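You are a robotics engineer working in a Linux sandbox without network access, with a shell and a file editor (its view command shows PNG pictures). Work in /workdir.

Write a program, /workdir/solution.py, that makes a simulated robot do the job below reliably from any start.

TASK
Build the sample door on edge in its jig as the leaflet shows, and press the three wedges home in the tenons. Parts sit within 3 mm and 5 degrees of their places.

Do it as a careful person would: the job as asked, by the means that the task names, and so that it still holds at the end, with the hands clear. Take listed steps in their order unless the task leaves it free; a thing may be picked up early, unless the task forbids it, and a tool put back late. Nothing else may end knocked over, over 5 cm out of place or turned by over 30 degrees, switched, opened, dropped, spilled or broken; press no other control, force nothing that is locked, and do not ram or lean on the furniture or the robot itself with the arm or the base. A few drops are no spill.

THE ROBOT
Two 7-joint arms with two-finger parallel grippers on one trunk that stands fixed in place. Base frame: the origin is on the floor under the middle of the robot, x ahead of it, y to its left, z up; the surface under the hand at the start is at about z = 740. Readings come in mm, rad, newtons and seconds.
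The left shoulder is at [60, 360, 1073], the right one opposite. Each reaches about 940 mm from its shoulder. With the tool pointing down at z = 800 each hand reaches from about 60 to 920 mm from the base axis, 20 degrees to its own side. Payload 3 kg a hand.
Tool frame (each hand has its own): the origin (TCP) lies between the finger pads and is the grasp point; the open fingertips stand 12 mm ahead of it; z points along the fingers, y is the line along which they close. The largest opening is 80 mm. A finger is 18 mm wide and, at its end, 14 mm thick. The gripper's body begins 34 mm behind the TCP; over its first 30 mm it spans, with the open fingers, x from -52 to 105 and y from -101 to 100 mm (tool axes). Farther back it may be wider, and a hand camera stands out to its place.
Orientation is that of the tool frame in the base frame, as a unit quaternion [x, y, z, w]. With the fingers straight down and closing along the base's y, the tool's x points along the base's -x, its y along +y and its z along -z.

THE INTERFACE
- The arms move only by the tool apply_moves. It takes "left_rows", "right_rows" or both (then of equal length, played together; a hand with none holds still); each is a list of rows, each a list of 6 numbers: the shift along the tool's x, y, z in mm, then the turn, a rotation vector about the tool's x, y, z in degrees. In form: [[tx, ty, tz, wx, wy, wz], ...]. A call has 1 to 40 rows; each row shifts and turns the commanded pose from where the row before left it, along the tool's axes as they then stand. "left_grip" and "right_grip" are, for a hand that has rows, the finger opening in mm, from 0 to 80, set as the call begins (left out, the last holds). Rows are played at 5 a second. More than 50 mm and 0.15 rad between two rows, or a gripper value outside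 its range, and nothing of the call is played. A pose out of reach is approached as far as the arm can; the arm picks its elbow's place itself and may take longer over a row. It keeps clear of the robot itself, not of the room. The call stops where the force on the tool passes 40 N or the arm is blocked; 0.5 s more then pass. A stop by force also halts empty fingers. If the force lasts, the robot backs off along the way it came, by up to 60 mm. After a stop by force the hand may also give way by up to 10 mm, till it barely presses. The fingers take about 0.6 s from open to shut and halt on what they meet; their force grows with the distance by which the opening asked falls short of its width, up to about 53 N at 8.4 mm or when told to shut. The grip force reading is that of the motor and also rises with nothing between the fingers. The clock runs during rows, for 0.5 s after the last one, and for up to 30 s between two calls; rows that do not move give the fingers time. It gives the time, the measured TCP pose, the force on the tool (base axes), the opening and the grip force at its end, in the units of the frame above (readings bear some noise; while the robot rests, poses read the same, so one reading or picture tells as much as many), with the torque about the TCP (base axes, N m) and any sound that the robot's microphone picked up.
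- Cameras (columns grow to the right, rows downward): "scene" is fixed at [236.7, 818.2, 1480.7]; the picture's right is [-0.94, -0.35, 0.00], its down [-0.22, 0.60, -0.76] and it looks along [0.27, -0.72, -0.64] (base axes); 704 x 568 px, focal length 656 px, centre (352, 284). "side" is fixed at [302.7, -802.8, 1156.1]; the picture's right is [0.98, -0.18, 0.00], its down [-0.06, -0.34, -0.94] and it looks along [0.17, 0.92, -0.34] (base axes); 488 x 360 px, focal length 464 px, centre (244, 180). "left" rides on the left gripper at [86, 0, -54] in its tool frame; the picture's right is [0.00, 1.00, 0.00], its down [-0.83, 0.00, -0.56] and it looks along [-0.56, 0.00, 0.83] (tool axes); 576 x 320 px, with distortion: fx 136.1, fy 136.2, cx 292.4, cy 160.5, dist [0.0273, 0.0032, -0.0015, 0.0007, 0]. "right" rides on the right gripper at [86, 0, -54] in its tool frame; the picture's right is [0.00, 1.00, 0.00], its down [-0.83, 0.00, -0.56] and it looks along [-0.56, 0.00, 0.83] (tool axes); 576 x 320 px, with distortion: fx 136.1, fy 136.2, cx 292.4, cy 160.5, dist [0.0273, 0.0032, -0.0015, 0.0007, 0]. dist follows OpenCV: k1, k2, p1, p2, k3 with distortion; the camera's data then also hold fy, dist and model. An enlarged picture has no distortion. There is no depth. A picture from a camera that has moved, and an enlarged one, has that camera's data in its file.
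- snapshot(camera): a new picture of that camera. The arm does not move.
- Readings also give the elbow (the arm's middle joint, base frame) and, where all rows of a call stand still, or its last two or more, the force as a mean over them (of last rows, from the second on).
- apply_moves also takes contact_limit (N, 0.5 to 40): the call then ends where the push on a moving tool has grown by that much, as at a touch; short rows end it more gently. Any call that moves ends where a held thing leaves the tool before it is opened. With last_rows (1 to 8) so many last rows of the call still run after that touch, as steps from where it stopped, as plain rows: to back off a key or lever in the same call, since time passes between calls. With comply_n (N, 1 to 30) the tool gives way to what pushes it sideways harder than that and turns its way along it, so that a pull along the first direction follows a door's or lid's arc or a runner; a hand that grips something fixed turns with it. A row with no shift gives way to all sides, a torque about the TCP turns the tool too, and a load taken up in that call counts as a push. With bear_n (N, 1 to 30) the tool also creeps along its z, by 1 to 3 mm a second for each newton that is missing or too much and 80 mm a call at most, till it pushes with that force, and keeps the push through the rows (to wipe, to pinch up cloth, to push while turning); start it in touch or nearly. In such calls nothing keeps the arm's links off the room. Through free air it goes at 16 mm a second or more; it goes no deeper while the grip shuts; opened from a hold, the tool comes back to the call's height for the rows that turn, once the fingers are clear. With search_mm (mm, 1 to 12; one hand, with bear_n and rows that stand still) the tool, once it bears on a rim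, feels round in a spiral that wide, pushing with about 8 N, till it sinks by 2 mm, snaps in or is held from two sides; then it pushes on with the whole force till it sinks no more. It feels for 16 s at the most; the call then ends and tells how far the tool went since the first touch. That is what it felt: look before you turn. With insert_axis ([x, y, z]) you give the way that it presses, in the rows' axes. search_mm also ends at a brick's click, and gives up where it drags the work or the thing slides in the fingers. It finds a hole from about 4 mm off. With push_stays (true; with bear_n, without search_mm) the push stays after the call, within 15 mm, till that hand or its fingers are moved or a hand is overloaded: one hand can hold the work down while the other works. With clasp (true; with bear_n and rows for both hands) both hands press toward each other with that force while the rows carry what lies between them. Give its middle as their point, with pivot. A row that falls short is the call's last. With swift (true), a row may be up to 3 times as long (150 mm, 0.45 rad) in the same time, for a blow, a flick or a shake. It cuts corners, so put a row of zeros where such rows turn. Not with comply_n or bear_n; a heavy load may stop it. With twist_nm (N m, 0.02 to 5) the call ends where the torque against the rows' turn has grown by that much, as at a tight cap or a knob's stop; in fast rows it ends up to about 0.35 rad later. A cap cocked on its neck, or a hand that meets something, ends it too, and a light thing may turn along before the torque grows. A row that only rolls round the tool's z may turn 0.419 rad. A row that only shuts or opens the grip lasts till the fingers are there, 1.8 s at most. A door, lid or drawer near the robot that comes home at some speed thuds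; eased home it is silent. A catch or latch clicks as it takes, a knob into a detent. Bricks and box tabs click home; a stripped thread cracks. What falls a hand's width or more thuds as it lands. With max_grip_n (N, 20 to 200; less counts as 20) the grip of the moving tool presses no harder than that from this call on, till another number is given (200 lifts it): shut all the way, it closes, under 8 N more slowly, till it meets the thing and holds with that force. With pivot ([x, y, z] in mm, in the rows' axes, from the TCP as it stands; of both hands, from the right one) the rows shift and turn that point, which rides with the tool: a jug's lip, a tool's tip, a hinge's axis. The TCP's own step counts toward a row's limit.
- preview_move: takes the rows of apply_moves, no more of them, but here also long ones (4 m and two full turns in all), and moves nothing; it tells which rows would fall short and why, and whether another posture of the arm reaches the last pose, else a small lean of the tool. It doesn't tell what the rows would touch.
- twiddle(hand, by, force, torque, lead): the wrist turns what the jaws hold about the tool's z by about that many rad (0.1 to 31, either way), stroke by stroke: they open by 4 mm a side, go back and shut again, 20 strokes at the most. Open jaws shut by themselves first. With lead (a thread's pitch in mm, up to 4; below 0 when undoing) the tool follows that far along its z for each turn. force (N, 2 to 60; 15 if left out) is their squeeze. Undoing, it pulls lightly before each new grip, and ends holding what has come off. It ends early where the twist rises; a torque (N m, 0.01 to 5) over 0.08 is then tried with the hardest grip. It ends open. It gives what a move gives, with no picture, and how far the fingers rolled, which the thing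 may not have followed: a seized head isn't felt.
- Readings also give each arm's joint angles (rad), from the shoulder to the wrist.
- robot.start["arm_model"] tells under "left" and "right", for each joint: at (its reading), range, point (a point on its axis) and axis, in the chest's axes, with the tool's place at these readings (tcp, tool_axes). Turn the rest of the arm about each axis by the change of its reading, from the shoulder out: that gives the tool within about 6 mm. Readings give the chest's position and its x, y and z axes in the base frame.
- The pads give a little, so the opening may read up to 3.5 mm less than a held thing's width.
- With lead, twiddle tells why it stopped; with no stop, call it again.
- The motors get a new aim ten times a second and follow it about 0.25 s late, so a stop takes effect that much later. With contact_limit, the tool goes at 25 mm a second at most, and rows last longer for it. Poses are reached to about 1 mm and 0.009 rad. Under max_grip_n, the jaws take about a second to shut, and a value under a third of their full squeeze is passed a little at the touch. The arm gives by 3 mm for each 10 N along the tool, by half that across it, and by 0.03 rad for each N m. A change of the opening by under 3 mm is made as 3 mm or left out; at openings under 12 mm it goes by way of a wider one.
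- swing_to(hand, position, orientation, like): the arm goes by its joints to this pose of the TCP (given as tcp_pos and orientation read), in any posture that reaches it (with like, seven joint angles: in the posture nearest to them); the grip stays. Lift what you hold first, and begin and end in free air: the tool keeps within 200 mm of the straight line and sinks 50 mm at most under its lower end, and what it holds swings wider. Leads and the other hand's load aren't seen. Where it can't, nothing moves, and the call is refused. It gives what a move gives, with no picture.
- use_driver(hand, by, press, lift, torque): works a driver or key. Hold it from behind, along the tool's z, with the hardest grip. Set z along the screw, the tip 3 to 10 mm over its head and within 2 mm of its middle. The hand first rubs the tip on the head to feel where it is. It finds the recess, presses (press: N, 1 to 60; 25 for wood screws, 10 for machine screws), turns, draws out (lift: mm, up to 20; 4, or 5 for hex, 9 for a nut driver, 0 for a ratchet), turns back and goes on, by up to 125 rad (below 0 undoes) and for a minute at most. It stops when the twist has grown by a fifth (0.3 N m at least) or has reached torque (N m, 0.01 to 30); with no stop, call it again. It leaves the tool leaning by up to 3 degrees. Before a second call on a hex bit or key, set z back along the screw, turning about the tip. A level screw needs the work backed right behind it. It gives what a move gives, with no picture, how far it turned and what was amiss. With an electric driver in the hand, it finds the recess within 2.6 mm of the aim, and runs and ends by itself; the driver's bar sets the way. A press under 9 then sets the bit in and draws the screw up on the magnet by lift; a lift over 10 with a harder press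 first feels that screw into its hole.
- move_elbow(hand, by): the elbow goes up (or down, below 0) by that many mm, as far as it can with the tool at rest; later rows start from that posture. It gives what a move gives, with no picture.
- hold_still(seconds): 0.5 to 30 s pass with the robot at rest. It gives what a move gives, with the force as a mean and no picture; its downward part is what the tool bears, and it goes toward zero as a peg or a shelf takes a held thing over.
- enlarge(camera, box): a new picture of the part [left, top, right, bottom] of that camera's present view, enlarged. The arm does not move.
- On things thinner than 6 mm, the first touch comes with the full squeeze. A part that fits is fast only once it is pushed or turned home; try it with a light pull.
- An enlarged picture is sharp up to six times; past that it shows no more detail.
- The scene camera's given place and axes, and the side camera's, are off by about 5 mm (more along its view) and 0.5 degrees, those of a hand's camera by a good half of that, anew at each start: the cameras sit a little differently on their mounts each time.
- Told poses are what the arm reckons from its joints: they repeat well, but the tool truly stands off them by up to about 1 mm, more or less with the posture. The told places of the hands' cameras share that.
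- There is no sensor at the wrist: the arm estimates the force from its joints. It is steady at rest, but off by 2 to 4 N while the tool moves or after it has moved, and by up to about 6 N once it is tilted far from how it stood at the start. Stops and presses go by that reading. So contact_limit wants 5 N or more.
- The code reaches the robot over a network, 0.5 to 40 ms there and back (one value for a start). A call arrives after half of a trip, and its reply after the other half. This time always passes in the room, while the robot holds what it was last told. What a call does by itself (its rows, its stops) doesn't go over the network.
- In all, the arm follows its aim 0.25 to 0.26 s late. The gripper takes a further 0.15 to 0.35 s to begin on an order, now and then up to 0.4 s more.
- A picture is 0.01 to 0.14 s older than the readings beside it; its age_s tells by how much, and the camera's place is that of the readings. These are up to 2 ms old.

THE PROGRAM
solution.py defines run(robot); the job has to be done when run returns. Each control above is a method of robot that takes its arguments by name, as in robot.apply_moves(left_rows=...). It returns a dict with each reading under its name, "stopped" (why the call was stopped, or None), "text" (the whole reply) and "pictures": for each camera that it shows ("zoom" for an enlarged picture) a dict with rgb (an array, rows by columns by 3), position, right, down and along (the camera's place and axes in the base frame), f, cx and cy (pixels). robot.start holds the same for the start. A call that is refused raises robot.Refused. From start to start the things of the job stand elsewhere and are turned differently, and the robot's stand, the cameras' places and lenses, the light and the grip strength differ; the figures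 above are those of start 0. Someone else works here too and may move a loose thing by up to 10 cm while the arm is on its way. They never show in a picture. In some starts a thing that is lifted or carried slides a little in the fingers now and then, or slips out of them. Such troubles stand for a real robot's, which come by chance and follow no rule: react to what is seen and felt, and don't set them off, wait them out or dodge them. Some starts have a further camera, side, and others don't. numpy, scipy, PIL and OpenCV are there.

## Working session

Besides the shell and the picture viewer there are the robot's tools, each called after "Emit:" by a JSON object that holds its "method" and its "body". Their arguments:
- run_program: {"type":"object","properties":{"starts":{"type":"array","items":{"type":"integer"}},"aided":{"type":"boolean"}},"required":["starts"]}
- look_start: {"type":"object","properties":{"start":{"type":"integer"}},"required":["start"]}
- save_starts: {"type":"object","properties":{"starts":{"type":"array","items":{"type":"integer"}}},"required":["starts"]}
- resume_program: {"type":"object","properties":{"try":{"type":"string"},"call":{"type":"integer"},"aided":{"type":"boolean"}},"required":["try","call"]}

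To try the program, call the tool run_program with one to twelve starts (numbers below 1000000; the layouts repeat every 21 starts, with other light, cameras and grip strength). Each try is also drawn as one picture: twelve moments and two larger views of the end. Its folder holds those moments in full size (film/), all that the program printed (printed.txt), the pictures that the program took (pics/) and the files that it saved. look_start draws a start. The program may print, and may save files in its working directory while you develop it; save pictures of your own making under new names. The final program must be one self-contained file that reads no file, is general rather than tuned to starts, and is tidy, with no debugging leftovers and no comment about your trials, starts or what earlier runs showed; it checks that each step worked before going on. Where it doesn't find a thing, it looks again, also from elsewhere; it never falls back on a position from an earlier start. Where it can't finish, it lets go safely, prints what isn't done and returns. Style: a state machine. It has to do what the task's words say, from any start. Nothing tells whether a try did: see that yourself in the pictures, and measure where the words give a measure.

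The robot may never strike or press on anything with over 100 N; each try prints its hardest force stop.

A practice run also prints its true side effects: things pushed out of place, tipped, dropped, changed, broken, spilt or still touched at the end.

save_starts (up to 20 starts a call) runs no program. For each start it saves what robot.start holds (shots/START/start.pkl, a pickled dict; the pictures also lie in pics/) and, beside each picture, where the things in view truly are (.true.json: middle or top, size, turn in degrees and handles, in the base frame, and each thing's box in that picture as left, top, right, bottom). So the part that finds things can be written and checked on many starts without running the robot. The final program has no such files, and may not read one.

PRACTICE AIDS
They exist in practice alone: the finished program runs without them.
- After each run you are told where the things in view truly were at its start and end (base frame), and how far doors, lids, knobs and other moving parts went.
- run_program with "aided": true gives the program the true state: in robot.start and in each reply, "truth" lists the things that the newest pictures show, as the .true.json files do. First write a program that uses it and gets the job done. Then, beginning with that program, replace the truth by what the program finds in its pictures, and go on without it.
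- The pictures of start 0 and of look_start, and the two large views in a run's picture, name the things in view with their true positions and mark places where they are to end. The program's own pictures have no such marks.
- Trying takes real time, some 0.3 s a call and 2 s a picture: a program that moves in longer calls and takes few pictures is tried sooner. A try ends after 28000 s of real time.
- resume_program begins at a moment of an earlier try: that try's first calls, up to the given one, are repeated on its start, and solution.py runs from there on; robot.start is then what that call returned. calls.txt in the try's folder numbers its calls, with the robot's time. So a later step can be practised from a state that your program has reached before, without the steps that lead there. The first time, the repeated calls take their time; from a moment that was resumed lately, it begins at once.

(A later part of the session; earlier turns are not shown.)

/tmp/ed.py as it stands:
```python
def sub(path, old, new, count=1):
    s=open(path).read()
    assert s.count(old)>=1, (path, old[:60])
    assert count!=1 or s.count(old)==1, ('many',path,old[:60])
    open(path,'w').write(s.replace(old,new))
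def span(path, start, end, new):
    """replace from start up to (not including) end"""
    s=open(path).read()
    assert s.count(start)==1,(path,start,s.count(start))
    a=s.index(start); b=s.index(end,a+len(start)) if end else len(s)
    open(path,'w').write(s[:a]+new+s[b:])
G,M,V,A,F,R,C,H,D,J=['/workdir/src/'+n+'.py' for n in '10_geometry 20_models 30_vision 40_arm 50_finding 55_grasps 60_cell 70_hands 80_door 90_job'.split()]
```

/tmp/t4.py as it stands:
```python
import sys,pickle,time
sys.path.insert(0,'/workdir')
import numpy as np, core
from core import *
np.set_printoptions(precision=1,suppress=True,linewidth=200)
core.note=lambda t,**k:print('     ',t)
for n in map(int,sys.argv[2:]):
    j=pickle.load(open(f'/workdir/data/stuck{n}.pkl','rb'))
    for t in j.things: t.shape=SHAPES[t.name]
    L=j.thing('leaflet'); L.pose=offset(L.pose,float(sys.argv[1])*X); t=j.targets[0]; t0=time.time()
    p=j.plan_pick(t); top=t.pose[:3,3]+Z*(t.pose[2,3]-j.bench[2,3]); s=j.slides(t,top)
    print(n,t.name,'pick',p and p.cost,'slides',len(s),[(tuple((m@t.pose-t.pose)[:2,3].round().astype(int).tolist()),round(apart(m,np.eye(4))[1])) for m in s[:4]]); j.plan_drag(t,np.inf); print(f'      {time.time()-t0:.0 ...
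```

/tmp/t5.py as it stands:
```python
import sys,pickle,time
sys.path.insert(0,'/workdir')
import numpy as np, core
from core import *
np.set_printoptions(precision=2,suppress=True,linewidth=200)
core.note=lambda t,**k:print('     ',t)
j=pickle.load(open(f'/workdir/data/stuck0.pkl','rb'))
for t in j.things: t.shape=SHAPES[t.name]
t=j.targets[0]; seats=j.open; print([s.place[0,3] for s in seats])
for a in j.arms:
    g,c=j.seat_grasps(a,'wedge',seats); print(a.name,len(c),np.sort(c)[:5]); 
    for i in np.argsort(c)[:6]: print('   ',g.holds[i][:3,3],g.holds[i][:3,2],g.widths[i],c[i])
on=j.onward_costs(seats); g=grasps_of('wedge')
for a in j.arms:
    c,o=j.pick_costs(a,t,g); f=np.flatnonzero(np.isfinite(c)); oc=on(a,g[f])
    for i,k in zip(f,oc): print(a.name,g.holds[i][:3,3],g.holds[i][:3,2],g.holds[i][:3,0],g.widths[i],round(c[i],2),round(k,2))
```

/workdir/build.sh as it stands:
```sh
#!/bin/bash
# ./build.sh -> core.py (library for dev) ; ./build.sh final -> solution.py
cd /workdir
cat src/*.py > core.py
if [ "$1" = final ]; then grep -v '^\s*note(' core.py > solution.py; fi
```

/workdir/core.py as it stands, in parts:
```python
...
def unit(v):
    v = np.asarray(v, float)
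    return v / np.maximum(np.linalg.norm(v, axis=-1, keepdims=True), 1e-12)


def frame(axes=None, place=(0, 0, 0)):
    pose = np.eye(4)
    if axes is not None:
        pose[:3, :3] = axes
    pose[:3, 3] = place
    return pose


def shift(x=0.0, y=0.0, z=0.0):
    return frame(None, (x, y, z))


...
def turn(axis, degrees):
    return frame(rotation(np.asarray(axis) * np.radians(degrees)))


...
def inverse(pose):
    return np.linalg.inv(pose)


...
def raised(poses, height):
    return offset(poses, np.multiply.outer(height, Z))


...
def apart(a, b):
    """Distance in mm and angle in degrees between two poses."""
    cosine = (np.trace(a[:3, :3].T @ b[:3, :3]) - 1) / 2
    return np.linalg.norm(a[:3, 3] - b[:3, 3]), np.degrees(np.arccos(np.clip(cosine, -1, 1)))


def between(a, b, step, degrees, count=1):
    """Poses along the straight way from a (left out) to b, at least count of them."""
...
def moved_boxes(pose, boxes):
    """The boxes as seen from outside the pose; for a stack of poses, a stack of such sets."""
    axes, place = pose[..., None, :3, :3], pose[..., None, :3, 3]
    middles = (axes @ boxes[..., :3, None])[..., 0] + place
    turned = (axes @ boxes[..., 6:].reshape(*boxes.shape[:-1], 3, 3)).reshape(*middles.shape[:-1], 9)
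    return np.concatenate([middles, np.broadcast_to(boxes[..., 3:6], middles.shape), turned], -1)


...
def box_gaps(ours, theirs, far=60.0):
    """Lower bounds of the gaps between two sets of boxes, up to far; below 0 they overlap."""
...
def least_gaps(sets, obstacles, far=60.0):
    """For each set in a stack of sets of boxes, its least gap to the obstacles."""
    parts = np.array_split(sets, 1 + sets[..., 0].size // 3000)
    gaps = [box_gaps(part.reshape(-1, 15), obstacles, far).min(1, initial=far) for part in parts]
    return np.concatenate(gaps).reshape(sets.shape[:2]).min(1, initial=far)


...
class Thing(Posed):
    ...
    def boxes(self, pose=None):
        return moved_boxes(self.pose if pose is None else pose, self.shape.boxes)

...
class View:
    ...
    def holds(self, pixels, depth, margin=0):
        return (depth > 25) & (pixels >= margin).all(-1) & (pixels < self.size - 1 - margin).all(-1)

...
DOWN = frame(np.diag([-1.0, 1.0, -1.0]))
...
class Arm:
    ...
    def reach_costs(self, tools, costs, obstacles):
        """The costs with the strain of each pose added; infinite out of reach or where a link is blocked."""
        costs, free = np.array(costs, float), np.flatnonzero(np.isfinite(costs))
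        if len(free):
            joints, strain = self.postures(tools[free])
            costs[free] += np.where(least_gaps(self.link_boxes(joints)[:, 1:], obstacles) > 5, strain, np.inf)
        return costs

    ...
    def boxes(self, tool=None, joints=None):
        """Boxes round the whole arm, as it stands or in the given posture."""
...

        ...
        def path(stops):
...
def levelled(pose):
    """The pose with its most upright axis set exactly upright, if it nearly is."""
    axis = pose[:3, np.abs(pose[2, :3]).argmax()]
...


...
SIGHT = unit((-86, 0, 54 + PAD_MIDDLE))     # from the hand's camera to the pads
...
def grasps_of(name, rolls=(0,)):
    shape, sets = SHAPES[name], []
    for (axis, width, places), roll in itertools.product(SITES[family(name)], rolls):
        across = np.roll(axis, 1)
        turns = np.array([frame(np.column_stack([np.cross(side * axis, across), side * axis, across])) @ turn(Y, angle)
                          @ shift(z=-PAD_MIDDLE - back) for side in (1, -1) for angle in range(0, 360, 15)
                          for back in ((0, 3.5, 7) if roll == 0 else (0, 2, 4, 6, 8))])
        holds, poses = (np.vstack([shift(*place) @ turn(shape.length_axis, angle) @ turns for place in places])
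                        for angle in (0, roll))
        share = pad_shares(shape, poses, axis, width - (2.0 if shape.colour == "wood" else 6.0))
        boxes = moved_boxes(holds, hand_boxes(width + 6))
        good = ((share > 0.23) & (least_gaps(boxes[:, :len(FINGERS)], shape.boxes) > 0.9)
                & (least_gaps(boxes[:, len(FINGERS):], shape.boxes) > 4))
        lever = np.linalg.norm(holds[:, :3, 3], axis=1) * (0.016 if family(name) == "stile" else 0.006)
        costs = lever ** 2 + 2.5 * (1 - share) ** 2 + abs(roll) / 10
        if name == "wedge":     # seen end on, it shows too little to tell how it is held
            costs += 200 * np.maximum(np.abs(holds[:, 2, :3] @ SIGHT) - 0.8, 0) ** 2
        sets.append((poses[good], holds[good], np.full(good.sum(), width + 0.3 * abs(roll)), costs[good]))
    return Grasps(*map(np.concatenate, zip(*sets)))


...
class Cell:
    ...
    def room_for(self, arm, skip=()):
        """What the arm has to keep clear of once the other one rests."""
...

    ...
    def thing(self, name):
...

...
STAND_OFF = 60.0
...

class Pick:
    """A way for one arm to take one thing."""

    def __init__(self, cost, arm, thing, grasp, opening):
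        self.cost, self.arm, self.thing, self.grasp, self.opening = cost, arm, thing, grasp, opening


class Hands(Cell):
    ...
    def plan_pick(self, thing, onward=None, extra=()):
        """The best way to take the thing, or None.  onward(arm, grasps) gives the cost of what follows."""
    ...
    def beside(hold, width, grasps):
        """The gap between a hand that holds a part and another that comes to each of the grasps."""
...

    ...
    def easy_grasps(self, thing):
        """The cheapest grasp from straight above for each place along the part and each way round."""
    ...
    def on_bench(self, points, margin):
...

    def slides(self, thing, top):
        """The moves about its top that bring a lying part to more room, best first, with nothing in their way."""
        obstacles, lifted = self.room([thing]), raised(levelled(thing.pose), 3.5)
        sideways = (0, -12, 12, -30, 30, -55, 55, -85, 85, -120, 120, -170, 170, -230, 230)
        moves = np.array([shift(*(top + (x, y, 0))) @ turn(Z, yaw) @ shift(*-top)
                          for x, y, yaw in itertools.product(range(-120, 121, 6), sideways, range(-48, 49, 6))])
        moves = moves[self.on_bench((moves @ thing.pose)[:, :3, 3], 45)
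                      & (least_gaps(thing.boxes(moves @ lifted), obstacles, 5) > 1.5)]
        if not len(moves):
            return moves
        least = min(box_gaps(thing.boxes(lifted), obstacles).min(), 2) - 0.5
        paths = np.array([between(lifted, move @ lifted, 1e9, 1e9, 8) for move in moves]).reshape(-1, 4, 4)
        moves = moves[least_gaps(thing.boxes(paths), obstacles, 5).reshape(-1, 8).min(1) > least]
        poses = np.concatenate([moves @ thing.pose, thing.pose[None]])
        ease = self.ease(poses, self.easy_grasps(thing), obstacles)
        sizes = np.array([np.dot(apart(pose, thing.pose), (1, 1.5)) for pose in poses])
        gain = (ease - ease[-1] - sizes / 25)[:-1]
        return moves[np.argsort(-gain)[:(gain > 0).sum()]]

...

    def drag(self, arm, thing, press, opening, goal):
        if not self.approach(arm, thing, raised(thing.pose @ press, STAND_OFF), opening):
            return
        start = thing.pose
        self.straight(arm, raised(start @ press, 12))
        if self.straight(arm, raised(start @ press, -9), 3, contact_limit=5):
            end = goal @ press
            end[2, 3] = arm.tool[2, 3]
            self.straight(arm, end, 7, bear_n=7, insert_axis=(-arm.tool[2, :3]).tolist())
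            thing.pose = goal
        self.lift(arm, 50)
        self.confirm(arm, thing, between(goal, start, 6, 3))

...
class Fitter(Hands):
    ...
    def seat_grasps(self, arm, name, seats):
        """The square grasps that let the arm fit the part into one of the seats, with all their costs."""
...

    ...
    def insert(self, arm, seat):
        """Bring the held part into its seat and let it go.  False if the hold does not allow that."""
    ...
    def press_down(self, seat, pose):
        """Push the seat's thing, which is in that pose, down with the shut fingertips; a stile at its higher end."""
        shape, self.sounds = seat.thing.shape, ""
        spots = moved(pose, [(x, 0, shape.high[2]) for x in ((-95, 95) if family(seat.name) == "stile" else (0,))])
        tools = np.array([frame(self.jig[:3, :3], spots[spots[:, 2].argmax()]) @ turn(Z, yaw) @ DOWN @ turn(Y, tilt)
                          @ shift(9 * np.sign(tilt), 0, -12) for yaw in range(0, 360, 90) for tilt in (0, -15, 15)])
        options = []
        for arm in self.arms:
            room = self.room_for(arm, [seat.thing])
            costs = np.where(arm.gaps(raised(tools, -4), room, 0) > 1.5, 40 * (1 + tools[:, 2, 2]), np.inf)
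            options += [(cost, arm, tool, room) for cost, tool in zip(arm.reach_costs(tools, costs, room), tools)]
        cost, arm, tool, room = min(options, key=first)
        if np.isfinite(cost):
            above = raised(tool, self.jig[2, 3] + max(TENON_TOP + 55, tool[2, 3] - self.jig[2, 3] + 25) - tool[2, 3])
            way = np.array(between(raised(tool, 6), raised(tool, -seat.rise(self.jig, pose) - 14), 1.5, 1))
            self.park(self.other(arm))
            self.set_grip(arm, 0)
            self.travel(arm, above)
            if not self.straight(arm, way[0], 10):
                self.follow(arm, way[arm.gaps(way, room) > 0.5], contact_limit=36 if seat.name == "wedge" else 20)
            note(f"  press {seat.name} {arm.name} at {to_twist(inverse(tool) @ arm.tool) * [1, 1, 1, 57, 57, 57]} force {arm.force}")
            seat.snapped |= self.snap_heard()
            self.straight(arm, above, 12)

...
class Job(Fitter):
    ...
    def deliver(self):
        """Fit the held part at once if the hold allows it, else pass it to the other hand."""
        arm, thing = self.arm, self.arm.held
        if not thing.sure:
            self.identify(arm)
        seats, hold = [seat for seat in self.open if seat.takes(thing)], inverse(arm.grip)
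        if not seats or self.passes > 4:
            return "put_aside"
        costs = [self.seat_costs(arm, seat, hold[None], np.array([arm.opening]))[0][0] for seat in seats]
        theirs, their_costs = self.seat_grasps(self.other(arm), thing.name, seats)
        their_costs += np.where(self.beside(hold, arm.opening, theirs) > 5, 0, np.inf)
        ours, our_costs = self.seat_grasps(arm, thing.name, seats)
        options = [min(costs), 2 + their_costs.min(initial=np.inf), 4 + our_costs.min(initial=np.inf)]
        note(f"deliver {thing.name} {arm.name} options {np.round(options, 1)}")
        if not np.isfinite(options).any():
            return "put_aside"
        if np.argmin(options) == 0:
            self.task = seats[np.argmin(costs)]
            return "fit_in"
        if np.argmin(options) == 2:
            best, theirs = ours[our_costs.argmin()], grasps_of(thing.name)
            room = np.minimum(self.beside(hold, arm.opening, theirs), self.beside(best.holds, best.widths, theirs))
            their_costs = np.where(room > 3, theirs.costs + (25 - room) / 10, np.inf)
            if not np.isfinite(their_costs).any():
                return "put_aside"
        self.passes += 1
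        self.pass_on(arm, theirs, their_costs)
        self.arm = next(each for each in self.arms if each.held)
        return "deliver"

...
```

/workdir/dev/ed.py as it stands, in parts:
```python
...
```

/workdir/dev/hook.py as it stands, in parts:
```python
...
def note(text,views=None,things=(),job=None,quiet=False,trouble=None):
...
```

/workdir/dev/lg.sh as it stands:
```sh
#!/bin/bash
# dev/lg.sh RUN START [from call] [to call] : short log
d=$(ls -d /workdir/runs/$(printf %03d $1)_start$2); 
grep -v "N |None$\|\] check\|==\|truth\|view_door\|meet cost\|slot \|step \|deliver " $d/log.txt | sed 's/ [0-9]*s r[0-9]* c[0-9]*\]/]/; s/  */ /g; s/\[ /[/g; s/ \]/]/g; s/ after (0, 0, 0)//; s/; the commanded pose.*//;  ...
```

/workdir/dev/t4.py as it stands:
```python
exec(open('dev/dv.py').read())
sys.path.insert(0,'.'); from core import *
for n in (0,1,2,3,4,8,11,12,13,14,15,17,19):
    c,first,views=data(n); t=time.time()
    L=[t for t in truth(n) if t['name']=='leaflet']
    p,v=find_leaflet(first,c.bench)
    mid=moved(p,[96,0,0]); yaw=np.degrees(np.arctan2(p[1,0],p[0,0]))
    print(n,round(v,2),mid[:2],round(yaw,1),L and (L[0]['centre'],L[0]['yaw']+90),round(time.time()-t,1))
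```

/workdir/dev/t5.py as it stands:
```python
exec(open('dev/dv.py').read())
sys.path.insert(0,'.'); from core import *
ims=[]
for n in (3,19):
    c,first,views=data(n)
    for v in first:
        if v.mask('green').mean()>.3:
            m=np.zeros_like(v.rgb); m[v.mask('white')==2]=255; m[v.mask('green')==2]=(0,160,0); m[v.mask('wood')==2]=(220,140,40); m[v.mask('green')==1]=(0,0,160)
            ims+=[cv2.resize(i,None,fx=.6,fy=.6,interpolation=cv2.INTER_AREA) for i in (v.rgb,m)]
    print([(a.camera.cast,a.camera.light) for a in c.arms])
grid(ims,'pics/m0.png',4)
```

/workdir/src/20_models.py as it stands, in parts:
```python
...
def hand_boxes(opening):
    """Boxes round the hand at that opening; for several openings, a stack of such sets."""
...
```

```bash
cd /workdir && grep -l "fetch wedge.*width 13.9" runs/*/log.txt; for f in $(grep -l "fetch wedge.*width 13.9" runs/*/log.txt); do echo $f; grep -A22 "fetch wedge.*width 13.9" $f | grep -v "==\|None$\|meet" | cut -c1-170 | sed 's/ r[0-9]* c[0-9]*\]/]/; s/  */ /g' | head -14; done; for s in 34 42 43 54; do dev/lg.sh 41 $s | grep -A4 "INJECT lift drop wedge\|heard: thud.*left the tool" | grep "found\|fetch w" | cut -c1-150; done
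```

```text
runs/029_start24/log.txt
runs/041_start43/log.txt
runs/029_start24/log.txt
[688 1053s] fetch wedge at [ 544.34 -523.38 825.43] right cost 1.8 grasp [ 0. 1.81 17.76] z [-0.27 -0.75 -0.61] width 13.9 opening 39.9
[691 1062s] confirm wedge q -0.00 moved [0.1 0. ] #ov/102
[691 1062s] TROUBLE the wedge is not where it was
[728 1094s] leaflet 0.86 moved [7.9 1.7]
[728 1094s] check hinge stile 0.0 q 1.00 colour 0.98 447 off [-0. 0. 0. -0. -0. -0.]
[728 1094s] check end rail -132.0 q 1.00 colour 0.99 326 off [ 0. 0. 0. 0. -0. 0.]
[728 1094s] check lock rail 0.0 q 1.00 colour 0.99 290 off [-0. 0. 0. 0. -0. 0.]
[728 1094s] check end rail 132.0 q 1.00 colour 0.99 376 off [ 0. 0. 0. -0. 0. 0.]
[728 1094s] seen red board 66.0 q 1.00 colour 0.67 193 off [-0. 0. 0. 0. -0. 0.]
[728 1094s] seen red board -66.0 q 1.00 colour 0.63 147 off [ 0. -0. 0. 0. -0. 0.]
[728 1094s] check white board 66.0 q 1.00 colour 0.81 144 off [ 0. 0. 0. 0. -0. 0.]
[728 1094s] check white board -66.0 q 1.00 colour 0.81 135 off [ 0. 0. 0. 0. -0. 0.]
[728 1094s] check red board 66.0 q 1.00 colour 0.82 68 off [-0. 0. -0. 0. -0. 0.]
[728 1094s] check red board -66.0 q 1.00 colour 0.76 63 off [-0. 0. -0. 0. -0. 0.]
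runs/041_start43/log.txt
[941 1175s] fetch wedge at [622.17 409.86 753.18] left cost 1.1 grasp [ 0. -9.09 5.75] z [-0.03 -0.12 -0.99] width 13.9 opening 39.9
[946 1183s] confirm wedge q 0.73 moved [1.2 0. ] #ov/089
[951 1190s] grip wedge q 0.67 opening 12.0 change [-1.49 -0.08 0.25 -0.26 -2.94 0.3 ] #ov/090
[951 1190s] deliver wedge left options [inf inf 4.7]
[957 1200s] step wedge hindering []
[957 1200s] fetch wedge at [740.97 389.75 745.63] left cost 1.2 grasp [ 0. -10.5 11. ] z [-0. -0. -1.] width 13.9 opening 39.9
[961 1203s] flat 0.71 against 0.70 gap 0.9
[961 1203s] confirm wedge q 0.70 moved [2.2 0.5] #ov/091
[966 1210s] grip wedge q 0.66 opening 12.3 change [-0.92 -0.06 -0.36 -0.03 0.25 0.27] #ov/092
[966 1210s] deliver wedge left options [inf inf 4.7]
[974 1227s] pass_on q 0.73 moved [1.9 0.2] #ov/093
[982 1240s] grip wedge q 0.71 opening 7.6 change [-0.37 0.35 0.38 -0.04 -1.45 0.05] #ov/094
[982 1240s] deliver wedge right options [inf 2.7 4.7]
[990 1254s] pass_on q 0.73 moved [1.1 0.3] #ov/095
```

```bash
cd /workdir && cat >> /tmp/t5.py <<'E'
print('---')
a=j.arms[0]; ours,oc=j.seat_grasps(a,'wedge',seats); best=ours[oc.argmin()]; r2=j.beside(best.holds,best.widths,g)
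for i in np.flatnonzero((g.widths>10)&(np.abs(g.holds[:,1,2])>0.8)&(g.holds[:,1,2]>0)&(np.linalg.norm(g.holds[:,:3,3]-(0,0,11),axis=1)>8)):
    r1=j.beside(g.holds[i],12.3,g); r=np.minimum(r1,r2); k=r.argmax()
    print(g.holds[i][:3,3],g.holds[i][:3,2],g.holds[i][:3,0],'best',r[k].round(1),r1[k].round(1),r2[k].round(1),g.holds[k][:3,3],g.holds[k][:3,2],(r>3).sum(),(r>1.5).sum())
E
OMP_NUM_THREADS=1 python /tmp/t5.py | sed -n '/---/,$p'
```

```text
---
[  0.  -10.5  11. ] [0. 1. 0.] [0. 0. 1.] best 6 6 9 [  0.   0. -18.] [0. 0. 1.] 10 28
[  0.   -10.14   8.28] [0.   0.97 0.26] [ 0.   -0.26  0.97] best -7 -7 -2 [ 0.   10.14  8.28] [ 0.   -0.97  0.26] 0 0
[ 0.   -9.09  5.75] [0.   0.87 0.5 ] [ 0.   -0.5   0.87] best -9 -9 -2 [ 0.   10.14  8.28] [ 0.   -0.97  0.26] 0 0
[ 0.   -9.09 16.25] [ 0.    0.87 -0.5 ] [0.   0.5  0.87] best 8 8 9 [  0.   0. -18.] [0. 0. 1.] 19 42
[  0.   -10.14  13.72] [ 0.    0.97 -0.26] [0.   0.26 0.97] best 7 7 9 [  0.   0. -18.] [0. 0. 1.] 19 37
[  0.  -10.5  11. ] [0. 1. 0.] [ 0.  0. -1.] best 4 4 5 [ -9.09   0.   -16.25] [0.87 0.   0.5 ] 4 12
[  0.   -10.14  13.72] [ 0.    0.97 -0.26] [ 0.   -0.26 -0.97] best 5 5 5 [ -9.09   0.   -16.25] [0.87 0.   0.5 ] 7 17
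[ 0.   -9.09 16.25] [ 0.    0.87 -0.5 ] [ 0.   -0.5  -0.87] best 8 8 9 [  0.   0. -18.] [0. 0. 1.] 19 42
[ 0.   -9.09  5.75] [0.   0.87 0.5 ] [ 0.    0.5  -0.87] best -9 -9 -2 [ 0.   10.14  8.28] [ 0.   -0.97  0.26] 0 0
[  0.   -10.14   8.28] [0.   0.97 0.26] [ 0.    0.26 -0.97] best -7 -7 -2 [ 0.   10.14  8.28] [ 0.   -0.97  0.26] 0 0
```

```bash
cd /workdir && python - <<'E'
import sys; sys.path.insert(0,'dev')
from ed import *
sub(R,'''        if name == "wedge":     # seen end on, it shows too little to tell how it is held
            costs += 200 * np.maximum(np.abs(holds[:, 2, :3] @ SIGHT) - 0.8, 0) ** 2
''','''        if name == "wedge":     # seen end on, it shows too little; held by its edges, its tip has to stay free
            costs += 200 * np.maximum(np.abs(holds[:, 2, :3] @ SIGHT) - 0.8, 0) ** 2
            costs += 15 * axis[0] * np.maximum(holds[:, 2, 2], 0)
''')
sub(J,"their_costs = np.where(room > 3,","their_costs = np.where(room > 2,")
span(H,"    def slides(self, thing, top):","    def drag(self, arm",'''    def slides(self, thing):
        """The moves that bring a lying part to more room, best first, with nothing in their way."""
        obstacles, lifted, middle = self.room([thing]), raised(levelled(thing.pose), 3.5), thing.boxes()[0, :3]
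        sideways = (0, -12, 12, -30, 30, -55, 55, -85, 85, -120, 120, -170, 170, -230, 230)
        moves = np.array([shift(*(middle + (x, y, 0))) @ turn(Z, yaw) @ shift(*-middle)
                          for x, y, yaw in itertools.product(range(-120, 121, 6), sideways, range(-48, 49, 6))])
        moves = moves[self.on_bench((moves @ thing.pose)[:, :3, 3], 45 if thing.shape.colour == "wood" else 20)
                      & (least_gaps(thing.boxes(moves @ lifted), obstacles, 5) > 1.5)]
        if not len(moves):
            return moves
        least = min(box_gaps(thing.boxes(lifted), obstacles).min(), 2) - 0.5
        paths = np.array([between(lifted, move @ lifted, 1e9, 1e9, 8) for move in moves]).reshape(-1, 4, 4)
        moves = moves[least_gaps(thing.boxes(paths), obstacles, 5).reshape(-1, 8).min(1) > least]
        poses = np.concatenate([moves @ thing.pose, thing.pose[None]])
        ease = self.ease(poses, self.easy_grasps(thing), obstacles)
        sizes = np.array([np.dot(apart(pose, thing.pose), (1, 1.5)) for pose in poses])
        gain = (ease - ease[-1] - sizes / 25)[:-1]
        return moves[np.argsort(-gain)[:(gain > 0).sum()]]

    def presses(self, arm, thing):
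        """The best tool poses, in a lying part's frame, with the fingertips on its back; their openings and costs."""
        box, along = thing.boxes()[0], unit(thing.pose[:3, :3] @ thing.shape.length_axis * (1, 1, 0))
        axes = np.column_stack([np.cross(along, -Z), along, -Z])
        width, length, height = np.abs(axes.T @ box[6:].reshape(3, 3)) @ box[3:6]
        spread = np.clip(2 * length - 45, 0, 75)
        hands = [(spread, 0, 0), (spread, 0, 180), *itertools.product([0], (0, -0.5, 0.5), range(0, 360, 30))]
        tools, openings, costs = map(np.array, zip(*[
            (frame(axes, box[:3]) @ shift(x * width, y * length, -height) @ turn(Z, yaw) @ fingertips(tilt),
             opening, (tilt / 40) ** 2 + abs(x) + 3 * abs(y) + 2 * (opening < spread))
            for (opening, y, yaw), x, tilt in itertools.product(hands, (0, -0.7, 0.7), range(-30, 31, 15))]))
        room = self.room_for(arm, [thing])
        for above in (raised(tools, STAND_OFF), raised(tools, 25), tools):
            costs[least_gaps(moved_boxes(above, hand_boxes(openings)), room, 5) < 2] = np.inf
        costs = arm.reach_costs(tools, costs + thing.attempts.count(arm.name), room)
        best = np.argsort(costs)[:min(40, np.isfinite(costs).sum())]
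        return inverse(thing.pose) @ tools[best], openings[best], costs[best]

    def plan_drag(self, thing, needed):
        """A way to slide a lying part, by the fingertips on its back, to where a grasp costs no more than needed."""
        pose, tried = thing.pose, []
        if np.abs(pose[2, :3]).max() < 0.99 or abs(pose[2, :3] @ thing.shape.length_axis) > 0.1:
            return None
        presses = {arm: found for arm in self.arms if len((found := self.presses(arm, thing))[0])}
        for goal in self.slides(thing)[:400] @ pose if presses else ():
            if len(tried) > 7 or any(sum(apart(goal, other)) < 14 for other in tried):
                continue
            options = []
            for arm, (tools, openings, costs) in presses.items():
                room = self.room_for(arm, [thing])
                gaps = [least_gaps(moved_boxes(step @ tools, hand_boxes(openings)), room, 5)
                        for step in between(pose, goal, 25, 10, 2)]
                costs = arm.reach_costs(goal @ tools, np.where(np.min(gaps, axis=0) > 2, costs, np.inf), room)
                options.append((costs.min(), arm, tools[costs.argmin()], openings[costs.argmin()]))
            cost, arm, press, opening = min(options, key=first)
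            if np.isfinite(cost):
                tried.append(goal)
                thing.pose = goal
                pick, thing.pose = self.plan_pick(thing), pose
                if (pick.cost if pick else np.inf) <= needed:
                    note(f"drag {thing.name} by {(goal - pose)[:3, 3]} {apart(goal, pose)[1]:.0f} deg {arm.name} cost {cost:.1f} opening {opening} then {pick and pick.cost}")
                    return arm, thing, press, opening, goal
        return None

''')
sub(H,'''class Pick:
''','''def fingertips(tilt):
    """The tool pose, tilted by so many degrees, in which the lowest edge of the fingertips lies at the origin."""
    return turn(Y, tilt) @ shift(9 * np.sign(tilt), 0, -12)


class Pick:
''')
sub(D,''' @ turn(Z, yaw) @ DOWN @ turn(Y, tilt)
                          @ shift(9 * np.sign(tilt), 0, -12) for yaw''',''' @ turn(Z, yaw) @ DOWN
                          @ fingertips(tilt) for yaw''')
E
./build.sh; sed -i 's/j.slides(t,top)/j.slides(t)/' /tmp/t4.py; OMP_NUM_THREADS=1 python /tmp/t4.py 0 1 15 3 4 8 12 13 14;  OMP_NUM_THREADS=1 python /tmp/t4.py 38 3 4 8 12 13 14
```

```text
1 wedge pick None slides 2882 [((-90, 0), 0), ((-90, -12), 0), ((-84, 0), 6), ((-90, -30), 0)]
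      drag wedge by [-90.   0.   0.] 0 deg left cost 2.4 opening 0.0 then 1.4107416430983664
      3s
15 wedge pick None slides 608 [((-42, 12), 0), ((-48, 12), 0), ((-42, 0), 6), ((-42, 12), 6)]
      drag wedge by [-42.  12.   0.] 0 deg left cost 0.3 opening 0.0 then 1.4503907836401417
      2s
3 wedge pick None slides 1873 [((24, -170), 48), ((66, 230), 42), ((30, -170), 48), ((66, 230), 48)]
      1s
4 red board pick None slides 48 [((-12, -12), 18), ((-12, 0), 24), ((-12, -12), 24), ((-6, -12), 18)]
      drag red board by [-12. -12.   0.] 12 deg right cost 4.1 opening 0.0 then None
      2s
8 red board pick None slides 412 [((66, -170), 30), ((90, -230), 42), ((90, -230), 48), ((0, -55), 0)]
      drag red board by [  0. -55.   0.] 0 deg right cost 4.8 opening 0.0 then None
      2s
12 end rail pick None slides 146 [((7, 55), 6), ((2, 55), 12), ((8, 55), 12), ((14, 55), 12)]
      3s
13 end rail pick None slides 56 [((-5, 55), 6), ((15, -170), 18), ((-10, 55), 12), ((0, 55), 0)]
      1s
14 red board pick None slides 126 [((6, -30), 6), ((12, -30), 6), ((0, -30), 6), ((18, -30), 6)]
      drag red board by [  6. -30.   0.] 6 deg right cost 4.1 opening 0.0 then 1.5638689676170152
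      2s
3 wedge pick None slides 3143 [((48, -170), 48), ((42, -170), 48), ((48, -170), 42), ((36, -170), 48)]
      2s
4 red board pick None slides 171 [((-6, -12), 30), ((12, -30), 42), ((18, -30), 42), ((24, -30), 42)]
      drag red board by [ -6. -12.   0.] 30 deg right cost 0.6 opening 61.80000000000001 then 1.3635952183402236
      2s
8 red board pick None slides 1647 [((60, -85), 18), ((60, -85), 24), ((36, -85), 42), ((30, -55), 48)]
      drag red board by [ 12. -55.   0.] 12 deg right cost 1.3 opening 61.80000000000001 then 1.9643477197407964
      2s
12 end rail pick 7.141924125567833 slides 619 [((50, 55), 12), ((64, 55), 24), ((70, 55), 24), ((37, 55), 6)]
      drag end rail by [ 8.  11.7  0. ] 12 deg left cost 4.2 opening 0.0 then 2.8778737883188334
      6s
13 end rail pick None slides 73 [((-3, 55), 18), ((2, 55), 12), ((8, 55), 12), ((3, 55), 18)]
      1s
14 red board pick None slides 1064 [((6, -30), 6), ((12, -30), 6), ((60, -30), 0), ((18, -30), 6)]
      drag red board by [  6. -30.   0.] 6 deg right cost 1.3 opening 61.8 then 1.5638689676170152
      2s
```

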